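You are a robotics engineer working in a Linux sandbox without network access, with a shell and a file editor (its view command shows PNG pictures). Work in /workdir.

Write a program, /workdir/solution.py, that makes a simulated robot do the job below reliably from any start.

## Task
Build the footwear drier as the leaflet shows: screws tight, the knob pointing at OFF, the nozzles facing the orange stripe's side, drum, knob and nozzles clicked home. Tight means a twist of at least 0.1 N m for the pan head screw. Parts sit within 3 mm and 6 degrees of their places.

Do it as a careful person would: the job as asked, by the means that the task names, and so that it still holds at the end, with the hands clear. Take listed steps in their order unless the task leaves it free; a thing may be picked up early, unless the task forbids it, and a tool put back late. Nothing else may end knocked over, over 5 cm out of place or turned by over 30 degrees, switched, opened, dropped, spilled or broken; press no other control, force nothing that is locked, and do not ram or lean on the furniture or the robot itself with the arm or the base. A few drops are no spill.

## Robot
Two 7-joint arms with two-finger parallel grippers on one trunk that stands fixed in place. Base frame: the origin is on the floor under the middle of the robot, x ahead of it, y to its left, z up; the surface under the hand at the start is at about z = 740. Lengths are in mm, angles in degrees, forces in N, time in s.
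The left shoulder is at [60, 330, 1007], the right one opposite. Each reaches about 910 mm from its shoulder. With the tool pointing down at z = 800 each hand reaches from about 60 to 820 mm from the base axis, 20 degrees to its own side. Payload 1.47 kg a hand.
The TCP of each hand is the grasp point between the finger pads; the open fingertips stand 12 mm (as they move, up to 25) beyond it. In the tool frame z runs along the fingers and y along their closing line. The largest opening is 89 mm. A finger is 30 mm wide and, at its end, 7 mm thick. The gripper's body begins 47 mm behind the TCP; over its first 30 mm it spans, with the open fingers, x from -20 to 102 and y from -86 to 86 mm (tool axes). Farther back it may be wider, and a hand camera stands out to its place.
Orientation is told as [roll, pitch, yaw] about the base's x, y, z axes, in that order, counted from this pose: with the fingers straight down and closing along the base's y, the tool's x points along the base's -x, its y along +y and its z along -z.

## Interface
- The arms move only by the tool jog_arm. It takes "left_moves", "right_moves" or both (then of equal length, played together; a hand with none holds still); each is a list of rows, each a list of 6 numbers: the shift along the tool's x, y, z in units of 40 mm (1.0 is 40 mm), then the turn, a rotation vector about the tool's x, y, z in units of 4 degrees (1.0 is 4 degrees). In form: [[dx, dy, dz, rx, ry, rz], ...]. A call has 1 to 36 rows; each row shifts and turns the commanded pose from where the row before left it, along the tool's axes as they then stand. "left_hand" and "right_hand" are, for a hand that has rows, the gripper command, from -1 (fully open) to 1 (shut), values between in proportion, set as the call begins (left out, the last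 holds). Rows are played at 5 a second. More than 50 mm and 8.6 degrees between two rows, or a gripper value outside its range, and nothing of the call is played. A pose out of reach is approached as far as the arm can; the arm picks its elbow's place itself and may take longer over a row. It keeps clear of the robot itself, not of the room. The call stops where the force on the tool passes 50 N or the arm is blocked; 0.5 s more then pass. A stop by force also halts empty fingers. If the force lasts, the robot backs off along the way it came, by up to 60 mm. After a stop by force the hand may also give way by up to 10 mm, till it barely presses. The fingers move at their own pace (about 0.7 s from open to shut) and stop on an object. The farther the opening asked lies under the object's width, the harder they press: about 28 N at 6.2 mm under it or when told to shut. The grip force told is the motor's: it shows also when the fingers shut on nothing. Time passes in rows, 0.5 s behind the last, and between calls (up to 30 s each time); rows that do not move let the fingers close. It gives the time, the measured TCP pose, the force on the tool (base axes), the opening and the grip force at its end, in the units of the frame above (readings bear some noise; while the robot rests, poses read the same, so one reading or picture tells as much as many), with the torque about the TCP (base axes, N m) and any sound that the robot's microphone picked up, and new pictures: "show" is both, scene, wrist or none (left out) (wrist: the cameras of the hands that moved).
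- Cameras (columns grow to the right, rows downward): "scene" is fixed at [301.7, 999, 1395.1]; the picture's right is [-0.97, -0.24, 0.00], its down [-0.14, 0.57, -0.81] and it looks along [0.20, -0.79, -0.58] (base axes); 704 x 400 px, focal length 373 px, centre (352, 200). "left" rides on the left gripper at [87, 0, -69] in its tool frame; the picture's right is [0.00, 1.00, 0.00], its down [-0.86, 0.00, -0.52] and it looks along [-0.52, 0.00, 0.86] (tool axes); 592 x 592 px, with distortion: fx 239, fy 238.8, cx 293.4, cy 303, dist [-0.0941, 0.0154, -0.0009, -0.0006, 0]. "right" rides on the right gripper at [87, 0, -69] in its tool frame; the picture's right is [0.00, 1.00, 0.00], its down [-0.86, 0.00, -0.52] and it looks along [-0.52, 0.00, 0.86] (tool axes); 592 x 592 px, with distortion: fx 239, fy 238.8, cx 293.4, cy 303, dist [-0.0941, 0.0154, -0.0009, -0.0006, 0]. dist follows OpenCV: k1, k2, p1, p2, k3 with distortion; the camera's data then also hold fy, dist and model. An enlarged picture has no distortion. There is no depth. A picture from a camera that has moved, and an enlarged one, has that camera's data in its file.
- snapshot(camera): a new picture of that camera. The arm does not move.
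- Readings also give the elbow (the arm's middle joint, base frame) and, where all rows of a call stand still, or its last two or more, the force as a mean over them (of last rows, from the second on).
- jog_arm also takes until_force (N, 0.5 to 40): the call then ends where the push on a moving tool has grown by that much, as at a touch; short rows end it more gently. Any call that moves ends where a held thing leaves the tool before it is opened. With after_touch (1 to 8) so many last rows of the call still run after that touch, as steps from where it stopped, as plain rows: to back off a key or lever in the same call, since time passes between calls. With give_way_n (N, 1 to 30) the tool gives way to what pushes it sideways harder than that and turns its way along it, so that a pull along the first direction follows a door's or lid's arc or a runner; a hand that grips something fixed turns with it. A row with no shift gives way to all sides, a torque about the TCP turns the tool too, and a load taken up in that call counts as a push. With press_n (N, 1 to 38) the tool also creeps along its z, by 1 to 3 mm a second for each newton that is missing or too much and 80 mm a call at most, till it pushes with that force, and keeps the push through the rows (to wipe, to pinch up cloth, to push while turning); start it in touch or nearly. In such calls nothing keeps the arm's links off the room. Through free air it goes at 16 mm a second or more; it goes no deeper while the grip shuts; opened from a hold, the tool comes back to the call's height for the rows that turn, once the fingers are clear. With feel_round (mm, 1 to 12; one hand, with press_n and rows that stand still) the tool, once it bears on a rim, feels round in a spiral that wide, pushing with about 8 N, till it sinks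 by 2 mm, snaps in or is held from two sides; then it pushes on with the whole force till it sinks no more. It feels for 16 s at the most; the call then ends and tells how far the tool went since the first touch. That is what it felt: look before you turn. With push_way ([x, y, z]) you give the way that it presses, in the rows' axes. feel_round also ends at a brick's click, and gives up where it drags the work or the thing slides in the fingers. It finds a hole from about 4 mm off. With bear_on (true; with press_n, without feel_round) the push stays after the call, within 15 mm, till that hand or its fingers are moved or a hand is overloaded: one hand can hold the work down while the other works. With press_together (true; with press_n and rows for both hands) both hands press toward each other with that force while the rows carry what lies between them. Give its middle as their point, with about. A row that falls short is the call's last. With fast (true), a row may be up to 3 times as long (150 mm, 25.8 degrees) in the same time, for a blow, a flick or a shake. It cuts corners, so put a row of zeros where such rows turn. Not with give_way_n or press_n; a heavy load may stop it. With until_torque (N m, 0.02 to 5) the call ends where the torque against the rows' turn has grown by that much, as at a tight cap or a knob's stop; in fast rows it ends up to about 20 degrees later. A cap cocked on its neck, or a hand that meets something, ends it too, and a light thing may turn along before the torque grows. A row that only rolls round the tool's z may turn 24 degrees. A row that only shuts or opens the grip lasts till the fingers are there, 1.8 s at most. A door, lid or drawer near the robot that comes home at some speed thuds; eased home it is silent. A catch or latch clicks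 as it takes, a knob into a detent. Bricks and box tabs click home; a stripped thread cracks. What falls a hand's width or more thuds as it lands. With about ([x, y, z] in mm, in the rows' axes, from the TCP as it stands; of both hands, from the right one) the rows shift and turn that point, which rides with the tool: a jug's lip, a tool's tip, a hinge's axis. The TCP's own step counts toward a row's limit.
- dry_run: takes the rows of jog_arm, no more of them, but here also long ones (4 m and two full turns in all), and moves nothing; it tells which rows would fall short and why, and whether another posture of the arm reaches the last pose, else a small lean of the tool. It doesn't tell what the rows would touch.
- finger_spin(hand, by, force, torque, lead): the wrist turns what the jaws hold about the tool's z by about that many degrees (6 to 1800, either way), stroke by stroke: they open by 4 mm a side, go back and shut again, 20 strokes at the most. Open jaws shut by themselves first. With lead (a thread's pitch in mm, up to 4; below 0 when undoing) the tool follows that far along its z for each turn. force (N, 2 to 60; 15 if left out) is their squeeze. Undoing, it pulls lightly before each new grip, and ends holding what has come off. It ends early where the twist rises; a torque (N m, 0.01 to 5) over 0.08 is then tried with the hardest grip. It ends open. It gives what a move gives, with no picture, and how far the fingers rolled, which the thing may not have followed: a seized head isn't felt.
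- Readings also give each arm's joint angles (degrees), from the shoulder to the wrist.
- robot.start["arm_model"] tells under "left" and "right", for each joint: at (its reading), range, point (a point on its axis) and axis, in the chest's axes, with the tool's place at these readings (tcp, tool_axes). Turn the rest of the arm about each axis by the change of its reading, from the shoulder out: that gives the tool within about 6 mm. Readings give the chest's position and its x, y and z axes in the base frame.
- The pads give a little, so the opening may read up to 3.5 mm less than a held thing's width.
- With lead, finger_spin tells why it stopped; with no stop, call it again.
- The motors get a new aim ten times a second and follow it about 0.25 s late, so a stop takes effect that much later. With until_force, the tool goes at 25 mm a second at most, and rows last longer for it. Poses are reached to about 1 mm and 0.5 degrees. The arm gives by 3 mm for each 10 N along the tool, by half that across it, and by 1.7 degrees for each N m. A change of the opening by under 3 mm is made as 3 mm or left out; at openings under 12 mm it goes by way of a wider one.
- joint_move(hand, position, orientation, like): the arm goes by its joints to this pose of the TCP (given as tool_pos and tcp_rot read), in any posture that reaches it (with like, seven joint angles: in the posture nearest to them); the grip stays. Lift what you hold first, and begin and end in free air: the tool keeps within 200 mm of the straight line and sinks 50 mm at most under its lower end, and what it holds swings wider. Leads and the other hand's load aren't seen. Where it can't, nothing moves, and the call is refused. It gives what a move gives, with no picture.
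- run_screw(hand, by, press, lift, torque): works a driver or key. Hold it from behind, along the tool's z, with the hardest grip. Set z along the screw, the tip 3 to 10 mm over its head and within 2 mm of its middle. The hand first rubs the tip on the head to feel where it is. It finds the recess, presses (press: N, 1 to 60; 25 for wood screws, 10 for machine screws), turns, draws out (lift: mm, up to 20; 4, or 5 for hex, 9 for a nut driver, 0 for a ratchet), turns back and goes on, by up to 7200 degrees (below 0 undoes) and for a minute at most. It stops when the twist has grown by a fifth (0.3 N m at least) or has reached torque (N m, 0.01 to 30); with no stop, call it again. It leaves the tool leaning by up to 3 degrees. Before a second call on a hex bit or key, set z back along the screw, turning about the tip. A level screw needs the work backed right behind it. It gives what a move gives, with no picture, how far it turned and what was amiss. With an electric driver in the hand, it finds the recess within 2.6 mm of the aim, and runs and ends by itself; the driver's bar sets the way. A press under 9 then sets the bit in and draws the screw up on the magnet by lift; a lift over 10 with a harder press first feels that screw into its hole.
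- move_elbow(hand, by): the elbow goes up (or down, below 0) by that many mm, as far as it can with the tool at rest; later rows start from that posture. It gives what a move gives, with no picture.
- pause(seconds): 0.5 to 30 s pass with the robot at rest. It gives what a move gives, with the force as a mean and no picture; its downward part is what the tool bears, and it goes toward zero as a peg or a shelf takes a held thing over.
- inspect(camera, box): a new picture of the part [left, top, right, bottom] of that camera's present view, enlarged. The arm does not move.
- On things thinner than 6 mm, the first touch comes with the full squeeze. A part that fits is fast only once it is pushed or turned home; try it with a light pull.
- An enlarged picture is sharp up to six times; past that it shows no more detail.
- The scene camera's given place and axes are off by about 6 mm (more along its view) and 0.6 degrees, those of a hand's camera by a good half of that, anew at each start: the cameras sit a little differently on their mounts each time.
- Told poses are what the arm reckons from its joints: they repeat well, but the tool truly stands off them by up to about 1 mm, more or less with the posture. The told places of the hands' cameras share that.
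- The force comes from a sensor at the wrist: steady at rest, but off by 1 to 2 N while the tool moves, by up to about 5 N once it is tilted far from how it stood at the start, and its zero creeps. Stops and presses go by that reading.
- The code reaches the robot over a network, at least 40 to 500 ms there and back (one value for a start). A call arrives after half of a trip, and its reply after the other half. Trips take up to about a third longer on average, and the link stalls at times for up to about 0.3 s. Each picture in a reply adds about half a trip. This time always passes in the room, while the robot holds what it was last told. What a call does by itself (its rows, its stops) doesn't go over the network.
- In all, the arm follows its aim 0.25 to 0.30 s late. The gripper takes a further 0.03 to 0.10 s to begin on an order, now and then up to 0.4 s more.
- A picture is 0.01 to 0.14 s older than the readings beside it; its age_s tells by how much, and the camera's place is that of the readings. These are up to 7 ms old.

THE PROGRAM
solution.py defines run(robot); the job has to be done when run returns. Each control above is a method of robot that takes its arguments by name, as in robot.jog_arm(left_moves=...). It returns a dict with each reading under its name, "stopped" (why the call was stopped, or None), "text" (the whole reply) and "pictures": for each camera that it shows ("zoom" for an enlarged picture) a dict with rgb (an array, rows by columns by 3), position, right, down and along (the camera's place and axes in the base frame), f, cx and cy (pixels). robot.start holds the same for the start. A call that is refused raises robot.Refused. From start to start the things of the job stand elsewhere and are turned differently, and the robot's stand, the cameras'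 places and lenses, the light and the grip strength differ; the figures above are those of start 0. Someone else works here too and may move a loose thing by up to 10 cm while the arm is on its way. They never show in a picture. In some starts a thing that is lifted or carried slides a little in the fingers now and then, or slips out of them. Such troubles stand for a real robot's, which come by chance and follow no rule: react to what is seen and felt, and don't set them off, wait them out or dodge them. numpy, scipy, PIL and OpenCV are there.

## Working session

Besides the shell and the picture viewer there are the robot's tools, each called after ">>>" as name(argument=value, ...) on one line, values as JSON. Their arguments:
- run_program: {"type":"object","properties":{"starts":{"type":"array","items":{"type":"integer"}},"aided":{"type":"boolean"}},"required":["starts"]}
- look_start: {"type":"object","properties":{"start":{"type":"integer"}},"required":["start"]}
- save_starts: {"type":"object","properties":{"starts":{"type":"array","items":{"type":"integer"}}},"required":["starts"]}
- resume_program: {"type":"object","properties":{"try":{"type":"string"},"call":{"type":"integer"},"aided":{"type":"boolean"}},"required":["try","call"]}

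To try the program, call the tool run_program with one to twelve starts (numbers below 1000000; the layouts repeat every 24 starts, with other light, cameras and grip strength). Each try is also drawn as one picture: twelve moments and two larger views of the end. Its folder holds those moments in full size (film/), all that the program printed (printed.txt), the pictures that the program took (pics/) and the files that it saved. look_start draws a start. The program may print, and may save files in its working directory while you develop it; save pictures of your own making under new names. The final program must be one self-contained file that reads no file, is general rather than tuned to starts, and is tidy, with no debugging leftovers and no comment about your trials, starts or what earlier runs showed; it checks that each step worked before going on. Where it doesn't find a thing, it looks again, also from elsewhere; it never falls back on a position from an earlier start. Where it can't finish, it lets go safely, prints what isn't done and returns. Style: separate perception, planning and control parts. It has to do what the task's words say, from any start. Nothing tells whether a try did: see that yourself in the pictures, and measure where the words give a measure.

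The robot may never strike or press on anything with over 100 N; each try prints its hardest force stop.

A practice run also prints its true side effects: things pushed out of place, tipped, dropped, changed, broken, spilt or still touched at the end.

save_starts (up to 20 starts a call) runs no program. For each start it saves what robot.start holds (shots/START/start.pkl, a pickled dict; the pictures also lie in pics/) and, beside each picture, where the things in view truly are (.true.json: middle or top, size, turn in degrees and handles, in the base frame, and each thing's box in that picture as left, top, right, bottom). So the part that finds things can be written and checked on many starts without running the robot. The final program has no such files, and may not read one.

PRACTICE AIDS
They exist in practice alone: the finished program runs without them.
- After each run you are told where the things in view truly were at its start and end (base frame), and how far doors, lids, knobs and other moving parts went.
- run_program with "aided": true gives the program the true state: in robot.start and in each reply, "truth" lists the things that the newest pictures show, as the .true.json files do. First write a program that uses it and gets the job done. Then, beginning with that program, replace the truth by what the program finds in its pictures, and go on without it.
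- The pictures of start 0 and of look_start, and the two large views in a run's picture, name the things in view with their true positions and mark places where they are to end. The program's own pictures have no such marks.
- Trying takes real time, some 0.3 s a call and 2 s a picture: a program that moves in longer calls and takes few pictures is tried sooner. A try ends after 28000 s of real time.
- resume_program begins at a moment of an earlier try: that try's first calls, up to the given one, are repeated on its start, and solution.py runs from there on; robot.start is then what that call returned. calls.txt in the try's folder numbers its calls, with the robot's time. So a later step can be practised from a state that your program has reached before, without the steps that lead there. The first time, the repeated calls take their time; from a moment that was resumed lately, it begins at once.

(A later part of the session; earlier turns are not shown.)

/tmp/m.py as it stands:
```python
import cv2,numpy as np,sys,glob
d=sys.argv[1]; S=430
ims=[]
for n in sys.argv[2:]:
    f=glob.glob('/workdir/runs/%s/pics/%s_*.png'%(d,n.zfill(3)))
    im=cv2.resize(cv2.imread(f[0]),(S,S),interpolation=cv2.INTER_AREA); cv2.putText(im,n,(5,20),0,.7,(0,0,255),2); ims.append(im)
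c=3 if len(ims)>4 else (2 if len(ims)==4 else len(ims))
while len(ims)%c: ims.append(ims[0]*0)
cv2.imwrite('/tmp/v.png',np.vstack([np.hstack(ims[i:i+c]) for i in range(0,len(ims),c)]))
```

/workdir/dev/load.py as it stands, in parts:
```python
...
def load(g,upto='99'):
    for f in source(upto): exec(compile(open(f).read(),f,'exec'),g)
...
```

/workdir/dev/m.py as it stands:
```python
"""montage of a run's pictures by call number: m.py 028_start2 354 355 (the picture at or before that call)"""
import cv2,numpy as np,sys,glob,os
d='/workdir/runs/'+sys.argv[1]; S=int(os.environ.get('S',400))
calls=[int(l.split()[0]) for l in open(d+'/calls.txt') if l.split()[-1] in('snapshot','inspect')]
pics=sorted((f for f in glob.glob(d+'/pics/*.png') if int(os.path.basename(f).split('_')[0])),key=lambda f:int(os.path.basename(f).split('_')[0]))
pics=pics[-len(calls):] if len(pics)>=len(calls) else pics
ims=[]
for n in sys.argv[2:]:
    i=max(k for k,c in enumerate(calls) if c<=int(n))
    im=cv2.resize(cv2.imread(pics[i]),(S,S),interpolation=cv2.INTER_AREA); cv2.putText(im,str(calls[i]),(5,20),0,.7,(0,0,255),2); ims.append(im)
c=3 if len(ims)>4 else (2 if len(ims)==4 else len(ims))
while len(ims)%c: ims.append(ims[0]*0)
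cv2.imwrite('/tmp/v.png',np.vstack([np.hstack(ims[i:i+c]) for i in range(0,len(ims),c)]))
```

```bash
cd /workdir; grep -vE "^\s*[0-9.]+ #[0-9]+ +\. |refit|^\s*[0-9.]+ #[0-9]+ *$" runs/031_start1/log.txt | cut -c1-170 | head -130
```

```text
   0.0 #0 STEP 0 take_stock  cpu 3 rss 149
   0.0 #0 SURVEY ()
  99.3 #52  [5s]
  99.3 #52 discover; missing ['short pipe', 'screw', 'screw'] [16s]
  99.3 #52 EXAMINE short pipe [709.0, 55.0, 753.0]
 133.0 #56 STRAY short pipe is [708.0, 71.0, 783.0] tilt 46 yaw -170.0 believed [709.0, 55.0, 753.0] loose
 133.0 #57   locate short pipe 0.53 at [707.0, 55.0, 753.0] d[-2.4, 0.7, 0.0, -3.3, -0.0, 0.0] ERR[-1.1, -15.6, -30.0] tilt 90/46 
 141.2 #63   locate short pipe 0.50 at [707.0, 59.0, 753.0] d[0.4, 3.2, 0.0, 0.9, -0.0, 0.0] ERR[-0.7, -12.4, -30.0] tilt 90/46 
 141.2 #63 EXAMINE screw [448.0, 478.0, 744.0]
 158.4 #70   locate screw 0.70 at [447.0, 477.0, 744.0] d[-1.6, -0.8, 0.0, -5.5, -0.1, 0.0] ERR[-1.3, -1.5, -0.4] tilt 79/79 
 158.4 #70 EXAMINE screw [492.0, 550.0, 756.0]
 168.1 #75   locate screw 0.71 at [492.0, 548.0, 756.0] d[0.4, -1.3, 0.0, 7.6, -0.1, -0.0] ERR[1.3, -1.4, -0.0] tilt 79/79 
 168.1 #75 STEP 1 bring_case_near  cpu 33 rss 321
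 168.1 #75 GRASP heater r c1.1 w50 lean 0/0 tw 71/2 [480.0, 148.0, 778.0]->[480.0, -352.0, 778.0] 
 192.9 #85   locate heater 0.79 at [479.0, 147.0, 760.0] d[-0.3, -0.8, 0.0, -0.0, 0.0, -0.8] ERR[0.5, -0.6, 0.2] tilt 0/0 
 202.6 #89 TROUBLE the fingers shut to 0 mm on the heater
 202.6 #89 CHECK case
 215.7 #95 STRAY heater block is [434.0, 96.0, 760.0] tilt 0 yaw 120.0 believed [479.0, 147.0, 760.0] loose
 215.7 #96 EXAMINE heater [479.0, 147.0, 760.0]
 225.0 #101   locate heater 0.65 at [433.0, 96.0, 760.0] d[-46.8, -51.3, -0.4, 0.0, -0.0, -0.6] ERR[-1.4, 0.1, -0.2] tilt 0/0 
 225.0 #101 GRASP drum l c2.0 w52 lean 0/0 tw -5/-1 [482.0, 226.0, 767.0]->[476.0, 764.0, 767.0] 
 244.1 #109   locate drum 0.81 at [481.0, 225.0, 748.0] d[-0.9, -0.5, 0.1, 0.0, 0.0, 0.0] ERR[-1.0, 0.0, 0.6] tilt 0/0 
 251.8 #112   grasped True o 50.7 
 263.9 #118   held drum [0.85, 0.86] d[-0.2, -0.3, 0.3, -0.3, -0.4, -0.0] ERR[-0.9, -1.0, 0.5] tilt 0/0 
 275.9 #124 STEP 2 install motor cpu 39 rss 338
 275.9 #124  plan ok 
 275.9 #124 GRASP motor l c1.6 w36 lean 0/0 tw 6/-7 [403.0, 160.0, 775.0]->[695.0, 214.0, 782.0] FINAL
 290.4 #131   locate motor 0.78 at [401.0, 160.0, 751.0] d[-1.8, -0.1, -0.0, -0.0, 0.0, 0.0] ERR[-1.1, 0.7, 0.5] tilt 0/0 
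 297.6 #134   grasped True o 36.1 
 305.8 #140   held motor [0.78, 0.79] d[-0.2, -0.0, 0.2, 0.1, 0.8, 0.0] ERR[-1.9, -0.1, -0.1] tilt 0/0 
 305.8 #140  insert: tool z at place 783.1 entry 7.5 loose 0.0 idle -0.9
 323.8 #150   measure motor [0.61, 0.76] d[-0.5, -0.3, 0.3, 0.0, 0.1, 0.0] ERR[-1.1, -0.7, 1.2] tilt 0/0 
 323.8 #150 STEP 3 snap_on drum cpu 40 rss 338
 323.8 #150  plan ok 
 323.8 #150 GRASP drum l c1.4 w52 lean 0/0 tw -1/-6 [476.0, 764.0, 767.0]->[694.0, 214.0, 800.0] FINAL
 338.9 #157   locate drum 0.78 at [476.0, 765.0, 748.0] d[0.2, 0.7, -0.0, 0.0, -0.0, -0.0] ERR[-0.6, -0.4, 0.5] tilt 0/0 
 346.9 #160   grasped True o 50.7 
 360.9 #167   held drum [0.84, 0.85] d[-0.2, -0.0, 0.2, -0.1, 0.4, -0.0] ERR[-0.6, 0.7, 0.4] tilt 0/0 
 360.9 #167  insert: tool z at place 799.2 entry 9.0 loose 1.0 idle 0.1
 379.6 #177   measure drum [0.61, 0.88, 0.87] d[-0.1, 0.4, -0.9, -0.0, 0.0, 0.0] ERR[-0.7, 0.2, 0.1] tilt 0/0 
 379.6 #177  click drum
 405.3 #191   measure drum [0.6, 0.87, 0.88] d[-0.5, -0.3, -0.5, -0.2, -0.1, -0.0] ERR[-1.0, 0.8, 0.0] tilt 0/0 
 405.3 #191 STEP 4 install heater cpu 41 rss 338
 405.3 #191  plan ok 
 405.3 #191 GRASP heater l c1.2 w50 lean 0/0 tw -29/-87 [433.0, 96.0, 784.0]->[685.0, 273.0, 792.0] FINAL
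 414.6 #197   locate heater 0.80 at [434.0, 97.0, 760.0] d[0.9, 0.5, 0.0, -0.0, 0.0, 1.9] ERR[-0.4, 0.6, -0.2] tilt 0/0 
 422.1 #200   grasped True o 50.1 
 429.0 #205   held heater [0.75, 0.8] d[0.1, 0.6, 0.4, 0.1, -0.7, 0.1] ERR[0.1, 1.8, 0.5] tilt 1/0 
 429.0 #205  insert: tool z at place 792.2 entry 14.0 loose 0.0 idle -0.1
 449.1 #215   measure heater [0.67, 0.78] d[0.1, 0.1, -0.7, 0.6, -0.3, -0.1] ERR[1.0, 1.4, -0.3] tilt 0/0 
 449.1 #215 STEP 5 install heater cpu 42 rss 338
 449.1 #215  plan ok 
 449.1 #215 GRASP heater l c3.7 w50 lean 22/22 tw 86/-101 [544.0, -223.0, 785.0]->[682.0, 165.0, 793.0] FINAL
 463.1 #223   locate heater 0.75 at [549.0, -222.0, 759.0] d[-1.2, -0.9, -0.0, -0.0, 0.0, 0.3] ERR[-1.5, -0.8, -0.4] tilt 0/0 
 470.9 #226   grasped True o 50.1 
 483.4 #234   held heater [0.77, 0.77] d[0.2, 0.3, 0.1, 0.4, -0.5, 0.0] ERR[0.3, 1.1, -0.5] tilt 0/0 
 483.4 #234  insert: tool z at place 791.9 entry 14.0 loose 0.0 idle -0.8
 502.8 #244   measure heater [0.7, 0.86] d[-0.3, 0.1, -0.6, 0.2, 0.0, -0.2] ERR[0.9, 0.8, -0.6] tilt 0/0 
 502.8 #244 STEP 6 install filter cpu 42 rss 338
 502.8 #244  plan ok 
 502.8 #244 GRASP filter l c2.0 w70 lean 11/11 tw -46/9 [490.0, 61.0, 779.0]->[732.0, 214.0, 787.0] FINAL
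 511.4 #250   locate filter 0.73 at [494.0, 51.0, 760.0] d[-0.7, 0.1, 0.1, -0.0, 0.0, 0.5] ERR[0.0, 1.1, 0.5] tilt 0/0 
 519.2 #253   grasped True o 69.7 
 526.3 #258   held filter [0.84, 0.85] d[-0.6, 0.0, 0.4, 0.1, 0.1, 0.0] ERR[-1.4, -0.2, 0.5] tilt 0/0 
 526.3 #258  insert: tool z at place 788.2 entry 14.5 loose 0.0 idle 0.2
 549.1 #269   measure filter [0.64, 0.77] d[1.4, -0.0, 1.2, -0.7, -0.3, -0.1] ERR[-1.3, -0.5, 0.8] tilt 0/0 
 549.1 #269 STEP 7 install timer cpu 44 rss 338
 549.1 #269  plan ok 
 549.1 #269 GRASP timer l c1.1 w40 lean 0/0 tw 44/8 [508.0, -41.0, 780.0]->[634.0, 217.0, 788.0] FINAL
 560.4 #275   locate timer 0.72 at [507.0, -41.0, 759.0] d[-1.6, -1.0, 0.0, 0.0, 0.0, -0.3] ERR[-1.3, -0.6, 0.6] tilt 0/0 
 567.2 #278   grasped True o 40.0 
 574.2 #283   held timer [0.75, 0.76] d[-0.1, -0.1, 0.1, -0.1, -0.0, 0.0] ERR[-1.2, 0.4, 0.6] tilt 0/0 
 574.2 #283  insert: tool z at place 788.4 entry 9.0 loose 0.0 idle -0.4
 592.1 #293   measure timer [0.64, 0.74] d[0.3, -0.3, 0.7, -0.7, 0.3, 0.0] ERR[-0.1, 0.2, 1.4] tilt 0/0 
 592.1 #293 STEP 8 check_inside  cpu 45 rss 338
 592.1 #293 CHECK case
 599.6 #304   measure drum [0.68, 0.8, 0.8] d[-0.1, -0.1, 0.0, -1.2, -0.2, -0.0] ERR[-0.9, 0.7, 0.4] tilt 1/0 
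 599.6 #304   measure heater [0.69, 0.77] d[-0.4, 0.1, -1.3, 0.3, -0.8, 0.1] ERR[-0.4, 0.9, -1.4] tilt 0/0 
 599.6 #304   measure heater [0.67, 0.81] d[-0.4, 0.1, 0.5, 0.2, 0.4, -0.1] ERR[0.1, -0.0, 0.3] tilt 0/0 
 599.6 #304   measure filter [0.68, 0.78] d[0.1, 0.4, 2.8, -0.1, -0.5, 0.0] ERR[-1.3, -0.1, 2.2] tilt 0/0 
 599.6 #304   measure timer [0.66, 0.76] d[0.5, -0.1, 2.4, -0.7, 0.8, 0.0] ERR[0.2, 0.6, 2.9] tilt 1/0 
 599.6 #304 STEP 9 install plate cpu 47 rss 338
 599.6 #304  plan ok 
 599.6 #304 GRASP plate l c3.8 w37 lean 0/0 tw 19/37 [666.0, 528.0, 778.0]->[635.0, 287.0, 830.0] FINAL
 614.8 #311   locate plate 0.71 at [719.0, 458.0, 748.0] d[-0.3, -1.7, 0.2, 0.0, -0.0, 0.0] ERR[-0.5, -0.7, 0.5] tilt 0/0 yaw+0 
 622.6 #314   grasped True o 36.4 
 629.1 #318   held plate [0.74, 0.76] d[-0.0, -0.1, 0.1, 0.1, 0.1, -0.2] ERR[-0.8, -0.4, 0.7] tilt 0/0 yaw+0 
 629.1 #318  insert: tool z at place 829.8 entry 7.0 loose 0.0 idle -2.3
 647.4 #327 STRAY long pipe is [706.0, -197.0, 830.0] tilt 0 yaw -90.0 believed [706.0, -187.0, 830.0] loose
 647.4 #327 STRAY long pipe is [706.0, -134.0, 830.0] tilt 0 yaw -90.0 believed [706.0, -123.0, 830.0] loose
 647.4 #327 STRAY short pipe is [708.0, 62.0, 781.0] tilt 51 yaw -171.0 believed [707.0, 59.0, 753.0] loose
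 647.4 #328   measure plate [0.74, 0.81] d[0.5, -0.6, 0.3, -0.0, -0.0, 0.2] ERR[-0.7, -0.5, 0.5] tilt 0/0 yaw+0 
 647.4 #328 STEP 10 install screw cpu 49 rss 338
 647.4 #328  plan ok 
 647.4 #328 GRASP screw l c11.0 w11 lean 0/0 tw 20/-102 [442.0, 473.0, 768.0]->[630.0, 638.0, 768.0] 
 657.5 #334   locate screw 0.72 at [447.0, 477.0, 744.0] d[0.1, -0.2, 0.0, -0.1, 0.0, 0.0] ERR[-1.1, -1.7, -0.4] tilt 79/79 
 664.5 #337   grasped True o 10.9 
 673.1 #342   held screw [0.79, 0.79] d[0.1, 0.3, 0.2, -1.2, 0.1, -0.0] ERR[-0.9, 1.9, 0.1] tilt 79/79 
 686.0 #348  plan ok 
 686.0 #348 GRASP screw l c6.7 w11 lean 56/22 tw 130/68 [637.0, 615.0, 768.0]->[687.0, 329.0, 829.0] FINAL
 703.0 #355   locate screw 0.68 at [634.0, 629.0, 745.0] d[1.7, -2.8, -0.0, -2.2, 0.0, -0.0] ERR[1.0, -1.4, 0.4] tilt 79/79 
 714.6 #360   grasped True o 10.4 
 722.2 #365   held screw [0.82, 0.83] d[-0.1, -0.1, -0.1, -0.5, -0.5, 0.0] ERR[-0.3, 0.5, 1.3] tilt 0/1 
 722.2 #365  insert: tool z at place 817.1 entry 16.0 loose 6.0 idle 0.4
 736.8 #374   measure screw [0.7, 0.79, 0.79] d[0.1, -0.4, -1.1, -0.2, 0.8, 0.0] ERR[0.3, -2.0, -0.2] tilt 0/0 
 736.8 #374 STEP 11 install screw cpu 52 rss 338
 736.8 #374  plan ok 
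 736.8 #374 GRASP screw l c17.5 w20 lean 22/7 tw 144/20 [491.0, 551.0, 782.0]->[482.0, 771.0, 769.0] 
 748.4 #380   locate screw 0.69 at [493.0, 549.0, 756.0] d[0.7, 0.6, -0.0, -3.7, -0.0, 0.0] ERR[2.0, -0.8, -0.0] tilt 79/79 
 761.3 #386 TROUBLE the fingers shut to 4 mm on the screw
 761.3 #386 CHECK case
 776.7 #393 STRAY pan head screw is [496.0, 559.0, 756.0] tilt 79 yaw -15.0 believed [494.0, 551.0, 756.0] loose
 776.7 #396   measure plate [0.73, 0.8] d[-0.1, -0.1, 0.2, 0.2, -0.1, -0.0] ERR[-0.9, 0.2, 0.1] tilt 0/0 yaw+0 
 776.7 #396   measure screw [0.72, 0.76, 0.81] d[-0.3, 0.5, 0.2, 0.6, -0.6, 0.0] ERR[-0.7, -0.6, 0.3] tilt 0/0 
 776.7 #396  plan ok 
 776.7 #396 GRASP screw l c15.2 w11 lean 11/11 tw -120/-90 [494.0, 550.0, 782.0]->[628.0, 637.0, 770.0] 
 791.8 #402   locate screw 0.59 at [497.0, 556.0, 757.0] d[3.9, 6.9, 0.4, -3.9, -0.0, 0.0] ERR[1.9, -0.9, 0.4] tilt 79/79 
 791.8 #402   grasped False o 19.3 
 791.8 #402  plan ok 
 791.8 #402 GRASP screw l c15.0 w11 lean 11/11 tw -116/-86 [498.0, 557.0, 782.0]->[640.0, 601.0, 770.0] 
 798.5 #407   locate screw 0.61 at [496.0, 557.0, 757.0] d[-0.8, 1.3, 0.0, 10.1, -0.0, -0.0] ERR[1.1, 0.4, 0.4] tilt 79/79 
 798.5 #407   grasped False o 19.3 
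 798.5 #407  plan ok 
 798.5 #407 GRASP screw l c15.6 w11 lean 11/11 tw -131/-86 [496.0, 559.0, 782.0]->[640.0, 601.0, 770.0] 
 805.4 #412   locate screw 0.63 at [496.0, 557.0, 757.0] d[-0.2, 0.2, -0.1, -1.1, 0.0, 0.0] ERR[0.9, 0.6, 0.3] tilt 79/79 
 813.3 #415   grasped True o 10.9 
 820.0 #420   held screw [0.8, 0.79] d[-0.1, 0.3, 0.3, 0.0, 0.1, 0.0] ERR[-0.4, 1.3, 0.5] tilt 78/79 
 832.6 #426  plan ok 
 832.6 #426 GRASP screw l c7.6 w11 lean 56/22 tw 131/82 [645.0, 583.0, 768.0]->[680.0, 137.0, 828.0] FINAL
 849.9 #433   locate screw 0.67 at [640.0, 598.0, 745.0] d[-0.4, -2.0, 0.0, 2.6, 0.0, 0.0] ERR[-0.0, -1.6, 0.5] tilt 79/79 
```

View /workdir/start0/pics/000_scene.png

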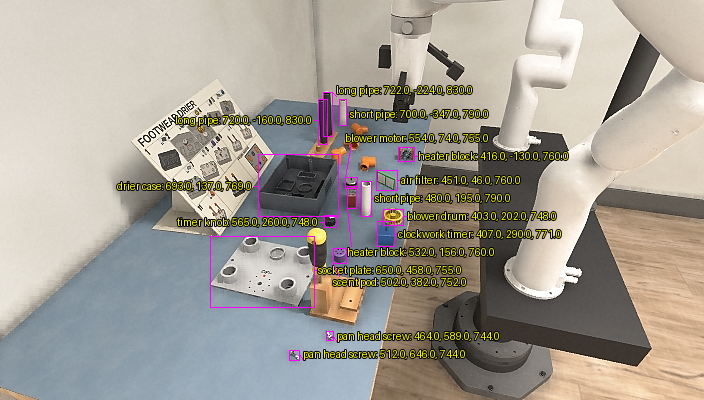

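```bash
cd /workdir; grep -vE "^\s*[0-9.]+ #[0-9]+ +\. |refit|^\s*[0-9.]+ #[0-9]+ *$|insert:|plan ok| held |grasped True|measure" runs/031_start1/log.txt | cut -c1-160 | awk '$1>1400' | head -90
```

```text
1428.9 #561   driven fast True sunk 4.6 
1428.9 #561 STEP 14 install screwdriver cpu 67 rss 338
1468.9 #578 STEP 15 install pod cpu 68 rss 338
1468.9 #578 GRASP pod l c1.8 w30 lean 0/0 tw -4/-7 [435.0, 403.0, 778.0]->[729.0, 214.0, 835.0] FINAL
1476.9 #583   locate pod 0.77 at [434.0, 402.0, 753.0] d[-0.9, -0.9, 0.0, 0.0, 0.0, -0.0] ERR[-1.2, 0.1, 0.4] tilt 0/0 
1512.6 #603 STEP 16 snap_on knob cpu 69 rss 338
1512.6 #603 GRASP knob l c1.5 w31 lean 0/0 tw 59/-5 [522.0, 383.0, 769.0]->[635.0, 217.0, 829.0] FINAL
1523.0 #609   locate knob 0.74 at [521.0, 381.0, 750.0] d[-0.3, -2.0, 0.0, -0.0, 0.0, -3.1] ERR[-0.6, -1.2, 0.9] tilt 0/0 yaw+0 
1556.2 #627  click knob
1581.9 #641 STEP 17 install long pipe cpu 72 rss 338
1581.9 #641 GRASP long pipe l c1.9 w26 lean 33/33 tw 0/62 [705.0, -123.0, 893.0]->[734.0, 282.0, 941.0] FINAL
1592.2 #647   locate long pipe 0.62 at [704.0, -134.0, 831.0] d[-1.4, -10.1, 0.2, -0.0, 0.0, 0.0] ERR[-1.5, 0.5, 0.5] tilt 0/0 
1592.2 #647   grasped False o 36.1 
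1592.2 #647 GRASP long pipe l c2.0 w26 lean 33/33 tw 1/62 [703.0, -133.0, 893.0]->[734.0, 282.0, 941.0] FINAL
1597.6 #652   locate long pipe 0.62 at [705.0, -133.0, 831.0] d[0.1, 0.2, 0.1, 0.0, -0.0, 0.0] ERR[-1.4, 0.6, 0.6] tilt 0/0 
1613.2 #659 STRAY long pipe is [705.0, -197.0, 830.0] tilt 0 yaw -90.0 believed [706.0, -187.0, 830.0] loose
1638.1 #671 STEP 18 install long pipe cpu 74 rss 338
1638.1 #671 GRASP long pipe r c2.8 w26 lean 33/33 tw 76/-12 [702.0, -193.0, 900.0]->[724.0, 139.0, 948.0] FINAL
1657.5 #680   locate long pipe 0.57 at [705.0, -198.0, 830.0] d[-1.4, -10.4, 0.0, -0.0, 0.0, 0.0] ERR[-0.4, -0.8, 0.5] tilt 0/0 
1657.5 #680   grasped False o 36.1 
1657.5 #680 GRASP long pipe r c2.8 w26 lean 33/33 tw 78/-12 [700.0, -203.0, 900.0]->[724.0, 139.0, 948.0] FINAL
1662.9 #685   locate long pipe 0.51 at [705.0, -198.0, 831.0] d[-0.0, -0.1, 0.1, -0.0, -0.0, 0.0] ERR[-0.4, -0.9, 0.5] tilt 0/0 
1699.9 #704 STEP 19 install short pipe cpu 76 rss 338
1699.9 #704 GRASP short pipe l c2.5 w26 lean 33/33 tw 3/93 [780.0, -39.0, 830.0]->[631.0, 283.0, 887.0] FINAL
1725.4 #714   locate short pipe 0.63 at [784.0, -42.0, 790.0] d[-1.1, 0.4, 0.1, -0.0, -0.0, -0.0] ERR[-0.6, 0.5, 0.4] tilt 0/0 
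1761.5 #732 STEP 20 install short pipe cpu 77 rss 338
1761.5 #732 GRASP short pipe r c7.4 w26 lean 44/45 tw 104/82 [707.0, 46.0, 777.0]->[607.0, 147.0, 860.0] FINAL
1785.4 #741   locate short pipe 0.55 at [706.0, 60.0, 753.0] d[-1.3, 1.7, 0.0, -3.1, 0.0, -0.0] ERR[-1.9, -2.7, -28.0] tilt 90/51 
1806.0 #749 STRAY short pipe is [603.0, 146.0, 891.0] tilt 141 yaw -103.0 believed [631.0, 145.0, 894.0] held
1826.7 #759 STRAY short pipe is [557.0, 148.0, 781.0] tilt 130 yaw -103.0 believed [631.0, 147.0, 849.0] seated
1826.7 #760 STEP 21 snap_on nozzle cpu 82 rss 338
1826.7 #760 GRASP nozzle l c1.0 w33 lean 11/11 tw 75/19 [615.0, -82.0, 778.0]->[628.0, 147.0, 927.0] FINAL
1856.7 #773   locate nozzle 0.79 at [609.0, -85.0, 764.0] d[-1.1, -1.2, 0.2, 0.0, -0.0, -1.1]  
1890.8 #791 STRAY short pipe is [530.0, 145.0, 753.0] tilt 90 yaw -101.0 believed [630.0, 147.0, 848.0] seated
1908.3 #803 TROUBLE the nozzle is not in its seat
1908.3 #803 CHECK case
1942.8 #827 EXAMINE nozzle [623.0, 148.0, 911.0]
1951.5 #832   locate nozzle 0.30 at [623.0, 148.0, 911.0] d[0.0, 0.0, 0.0, 0.0, 0.0, 0.0]  
1958.0 #837   locate nozzle 0.31 at [623.0, 148.0, 911.0] d[0.0, 0.0, 0.0, 0.0, 0.0, 0.0]  
1958.0 #837 CHECK jig
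1967.4 #843 EXAMINE nozzle [623.0, 148.0, 911.0]
1977.0 #848   locate nozzle 0.36 at [623.0, 148.0, 911.0] d[0.0, 0.0, 0.0, 0.0, 0.0, 0.0]  
1983.7 #853   locate nozzle 0.31 at [623.0, 148.0, 911.0] d[0.0, 0.0, 0.0, 0.0, 0.0, 0.0]  
1983.7 #853 SURVEY ((0, 0), 180)
2068.1 #899 discover; missing [] 
2068.1 #899 GRASP nozzle r c7.3 w53 lean 34/55 tw -91/109 [599.0, 44.0, 778.0]->[620.0, 125.0, 910.0] FINAL
2092.1 #907   locate nozzle 0.70 at [601.0, 49.0, 756.0] d[6.5, 3.5, 0.4, -4.2, -0.3, 0.0]  
2092.1 #907   grasped False o 67.5 
2092.1 #907 GRASP nozzle l c7.7 w53 lean 56/33 tw 127/-55 [602.0, 42.0, 772.0]->[620.0, 132.0, 918.0] FINAL
2121.7 #917   locate nozzle 0.81 at [601.0, 47.0, 756.0] d[-0.1, -2.2, -0.2, -0.7, -0.1, 0.0]  
2164.9 #937  click nozzle
2206.2 #954 STRAY short pipe is [528.0, 134.0, 753.0] tilt 90 yaw -101.0 believed [632.0, 146.0, 848.0] seated
2206.2 #955 TROUBLE the nozzle has not clicked
2206.2 #955 CHECK case
2244.2 #981 EXAMINE nozzle [623.0, 144.0, 912.0]
2251.5 #986   locate nozzle 0.47 at [623.0, 144.0, 912.0] d[0.0, 0.0, 0.0, -0.0, -0.0, 0.0]  
2259.4 #991   locate nozzle 0.57 at [567.0, 180.0, 764.0] d[-51.2, 35.1, -148.1, -1.3, -0.1, 168.5]  
2259.4 #991 CHECK jig
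2269.3 #997 GRASP nozzle r c6.4 w33 lean 33/33 tw -97/-104 [550.0, 185.0, 781.0]->[459.0, 160.0, 781.0] 
2295.4 #1008   locate nozzle 0.58 at [570.0, 179.0, 764.0] d[2.5, -0.9, -0.1, 0.0, 0.0, 5.0]  
2321.5 #1022 GRASP nozzle l c1.5 w53 lean 0/0 tw -67/106 [479.0, 160.0, 777.0]->[621.0, 144.0, 925.0] FINAL
2342.2 #1031 STRAY short pipe is [527.0, 122.0, 753.0] tilt 90 yaw -94.0 believed [631.0, 145.0, 847.0] seated
2342.2 #1032   locate nozzle 0.61 at [475.0, 167.0, 756.0] d[-1.5, 6.8, -8.2, 6.5, -89.8, -0.7]  
2342.2 #1032   grasped False o 66.9 
2342.2 #1032 GRASP nozzle r c7.5 w53 lean 45/45 tw 115/-85 [479.0, 164.0, 777.0]->[620.0, 123.0, 915.0] FINAL
2370.1 #1041   locate nozzle 0.56 at [474.0, 159.0, 764.0] d[-0.9, -7.7, 8.3, -6.4, 89.8, 0.8]  
2370.1 #1041   grasped False o 67.5 
2370.1 #1041 GRASP nozzle l c1.5 w53 lean 0/0 tw -67/106 [476.0, 159.0, 777.0]->[621.0, 144.0, 925.0] FINAL
2388.1 #1048   locate nozzle 0.57 at [468.0, 159.0, 764.0] d[-7.6, -3.0, 0.1, 0.0, 0.0, -73.9]  
2388.1 #1048   grasped False o 66.9 
2388.1 #1048 GRASP nozzle l c1.8 w53 lean 0/0 tw 39/-73 [469.0, 156.0, 777.0]->[621.0, 144.0, 925.0] FINAL
2397.9 #1053   locate nozzle 0.59 at [468.0, 160.0, 764.0] d[1.8, 4.0, -0.1, -0.0, -0.0, 78.1]  
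2397.9 #1053   grasped False o 66.9 
2397.9 #1053 GRASP nozzle l c1.5 w53 lean 0/0 tw -63/106 [470.0, 160.0, 777.0]->[621.0, 144.0, 925.0] FINAL
2407.4 #1058   locate nozzle 0.57 at [472.0, 159.0, 764.0] d[3.7, -2.2, 0.0, -0.0, 0.0, -41.5]  
2407.4 #1058   grasped False o 66.9 
2407.4 #1058 GRASP nozzle l c1.6 w53 lean 0/0 tw -104/106 [474.0, 158.0, 777.0]->[621.0, 144.0, 925.0] FINAL
2414.6 #1063   locate nozzle 0.60 at [474.0, 159.0, 764.0] d[2.4, -0.7, -0.1, -0.0, -0.0, -0.8]  
2420.6 #1065 TROUBLE the hand met something on its way down to the nozzle
2420.6 #1065 CHECK case
2432.6 #1081 CHECK jig
2448.6 #1087 GRASP nozzle l c1.7 w53 lean 11/11 tw 97/-84 [475.0, 155.0, 777.0]->[621.0, 150.0, 926.0] FINAL
2459.3 #1093   locate nozzle 0.55 at [469.0, 160.0, 764.0] d[-5.3, 4.2, 0.0, 0.0, -0.0, 66.0]  
2459.3 #1093   grasped False o 66.9 
2459.3 #1093 GRASP nozzle l c1.5 w53 lean 0/0 tw -39/105 [471.0, 161.0, 777.0]->[620.0, 147.0, 926.0] FINAL
2470.2 #1098   locate nozzle 0.59 at [468.0, 160.0, 764.0] d[-1.1, -2.5, -0.1, -0.0, 0.0, -64.0]  
2470.2 #1098   grasped False o 66.9 
2470.2 #1098 GRASP nozzle l c1.7 w53 lean 11/11 tw 99/-84 [468.0, 156.0, 777.0]->[621.0, 150.0, 926.0] FINAL
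2480.8 #1103   locate nozzle 0.56 at [472.0, 159.0, 764.0] d[4.3, 0.4, 0.3, 0.0, -0.0, 47.7]  
2480.8 #1103   grasped False o 66.9 
```

```bash
cd /workdir; ls runs/031_start1 runs/031_start1/film; python dev/m.py 031_start1 56 57 62 63; cat runs/031_start1/printed.txt | cut -c1-300
```

```text
runs/031_start1:
calls.log
calls.txt
d
film
film.png
log.txt
pics
printed.txt
solution.py

runs/031_start1/film:
00_0s.png
01_61s.png
02_151s.png
03_296s.png
04_469s.png
05_720s.png
06_1010s.png
07_1293s.png
08_1596s.png
09_2178s.png
10_2677s.png
11_3149s.png
Stopped, as the fingers shut to 48 mm on the nozzle. Not done: click the nozzles on, facing the stripe; check the drier.
```

View /tmp/v.png

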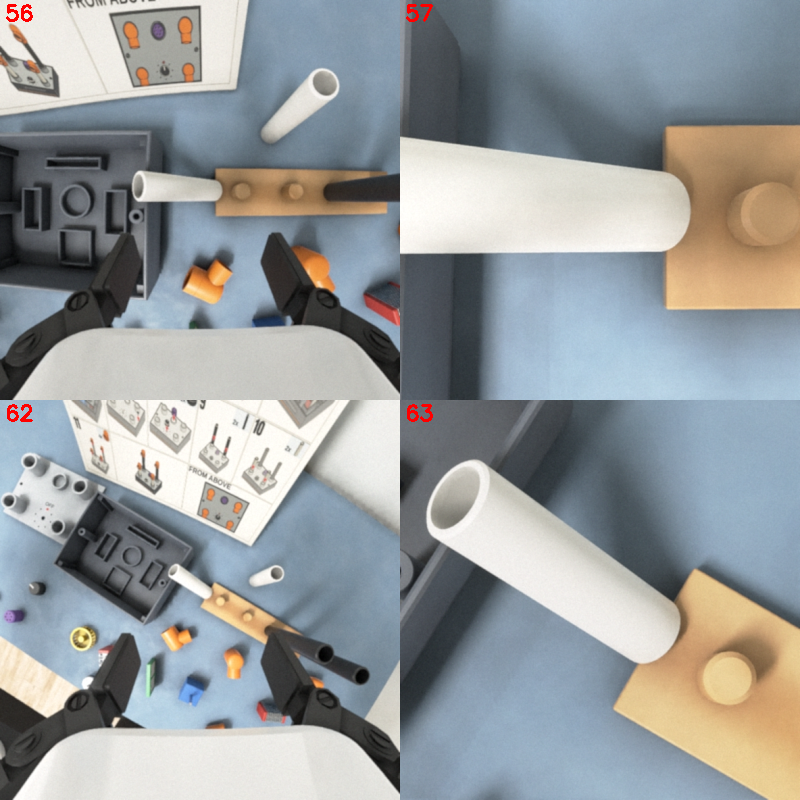

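```bash
cd /workdir; cat > /tmp/a.py <<'E'
import pickle,glob,json,numpy as np
for n in range(24):
    d=pickle.load(open('data/survey%d.pkl'%n,'rb'))
    if n==0: print(type(d), d.keys() if isinstance(d,dict) else (len(d),type(d[0]), d[0].keys() if isinstance(d[0],dict) else ''))
E
python /tmp/a.py; cat shots/1/pics/*scene*.true.json | python -c "
import json,sys
d=json.load(sys.stdin)
for t in (d if isinstance(d,list) else d.get('things')): print({k:v for k,v in t.items() if k in('name','centre','tilt','yaw','size')})"
```

```text
<class 'dict'> dict_keys(['start', 'views', 'fingers', 'truth', 'scene'])
{'name': 'drier case', 'centre': [683.0, 215.0, 769.0], 'size': [220.0, 170.0, 59.0], 'yaw': -92.0, 'tilt': 0}
{'name': 'blower motor', 'centre': [402.0, 159.0, 755.0], 'size': [36.0, 36.0, 31.0], 'yaw': 94.0, 'tilt': 0}
{'name': 'clockwork timer', 'centre': [508.0, -41.0, 771.0], 'size': [40.0, 40.0, 63.0], 'yaw': -86.0, 'tilt': 0}
{'name': 'air filter', 'centre': [494.0, 50.0, 760.0], 'size': [70.0, 8.0, 41.0], 'yaw': 27.0, 'tilt': 0}
{'name': 'heater block', 'centre': [479.0, 148.0, 760.0], 'size': [22.0, 50.0, 40.0], 'yaw': 119.0, 'tilt': 0}
{'name': 'heater block', 'centre': [551.0, -221.0, 760.0], 'size': [22.0, 50.0, 40.0], 'yaw': 20.0, 'tilt': 0}
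{'name': 'socket plate', 'centre': [718.0, 459.0, 755.0], 'size': [211.0, 161.0, 30.0], 'yaw': -88.0, 'tilt': 0}
{'name': 'scent pod', 'centre': [435.0, 402.0, 752.0], 'size': [30.0, 30.0, 24.0], 'yaw': -179.0, 'tilt': 0}
{'name': 'long pipe', 'centre': [706.0, -187.0, 830.0], 'size': [26.0, 26.0, 160.0], 'yaw': -90.0, 'tilt': 0}
{'name': 'long pipe', 'centre': [706.0, -123.0, 830.0], 'size': [26.0, 26.0, 160.0], 'yaw': -90.0, 'tilt': 0}
{'name': 'short pipe', 'centre': [785.0, -42.0, 790.0], 'size': [26.0, 26.0, 100.0], 'yaw': 153.0, 'tilt': 0}
{'name': 'short pipe', 'centre': [708.0, 71.0, 783.0], 'size': [26.0, 26.0, 100.0], 'yaw': -170.0, 'tilt': 46}
{'name': 'blower drum', 'centre': [482.0, 225.0, 748.0], 'size': [52.0, 52.0, 17.0], 'yaw': 28.0, 'tilt': 0}
{'name': 'pan head screw', 'centre': [446.0, 477.0, 744.0], 'size': [11.0, 11.0, 20.0], 'yaw': 166.0, 'tilt': 79}
{'name': 'pan head screw', 'centre': [492.0, 552.0, 756.0], 'size': [11.0, 11.0, 20.0], 'yaw': 65.0, 'tilt': 79}
{'name': 'timer knob', 'centre': [522.0, 382.0, 748.0], 'size': [32.0, 32.0, 17.0], 'yaw': -12.0, 'tilt': 0}
```

```bash
cd /workdir; cat > /tmp/a.py <<'E'
import pickle,glob,json,numpy as np
for n in range(24):
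    seen={}
    for f in glob.glob('shots/%d/pics/*.true.json'%n):
        d=json.load(open(f))
        for t in (d if isinstance(d,list) else d.get('things')): seen[(t['name'],tuple(t['centre']))]=t
    out=[]
    for t in seen.values():
        z=t['centre'][2]-t['size'][2]/2
        if t['name']=='pan head screw':
            if abs(t['centre'][2]-744)>1 or t['tilt']!=79: out.append('screw z%d t%d'%(t['centre'][2],t['tilt']))
        elif t.get('tilt',0)>2 or (abs(z-740)>2 and 'pipe' not in t['name']): out.append('%s z%d t%d'%(t['name'],t['centre'][2],t['tilt']))
    print(n,len(seen),out)
E
python /tmp/a.py
```

```text
0 16 []
1 16 ['short pipe z783 t46', 'screw z756 t79']
2 16 []
3 16 ['screw z756 t79']
4 16 []
5 16 []
6 16 []
7 16 []
8 16 ['screw z756 t79']
9 16 []
10 16 []
11 16 ['screw z756 t79']
12 16 []
13 16 []
14 16 []
15 16 ['short pipe z753 t90', 'screw z762 t0']
16 16 []
17 16 ['screw z756 t79']
18 16 ['screw z756 t79', 'air nozzle z755 t92']
19 16 ['screw z756 t79']
20 16 []
21 16 []
22 16 []
23 16 []
```

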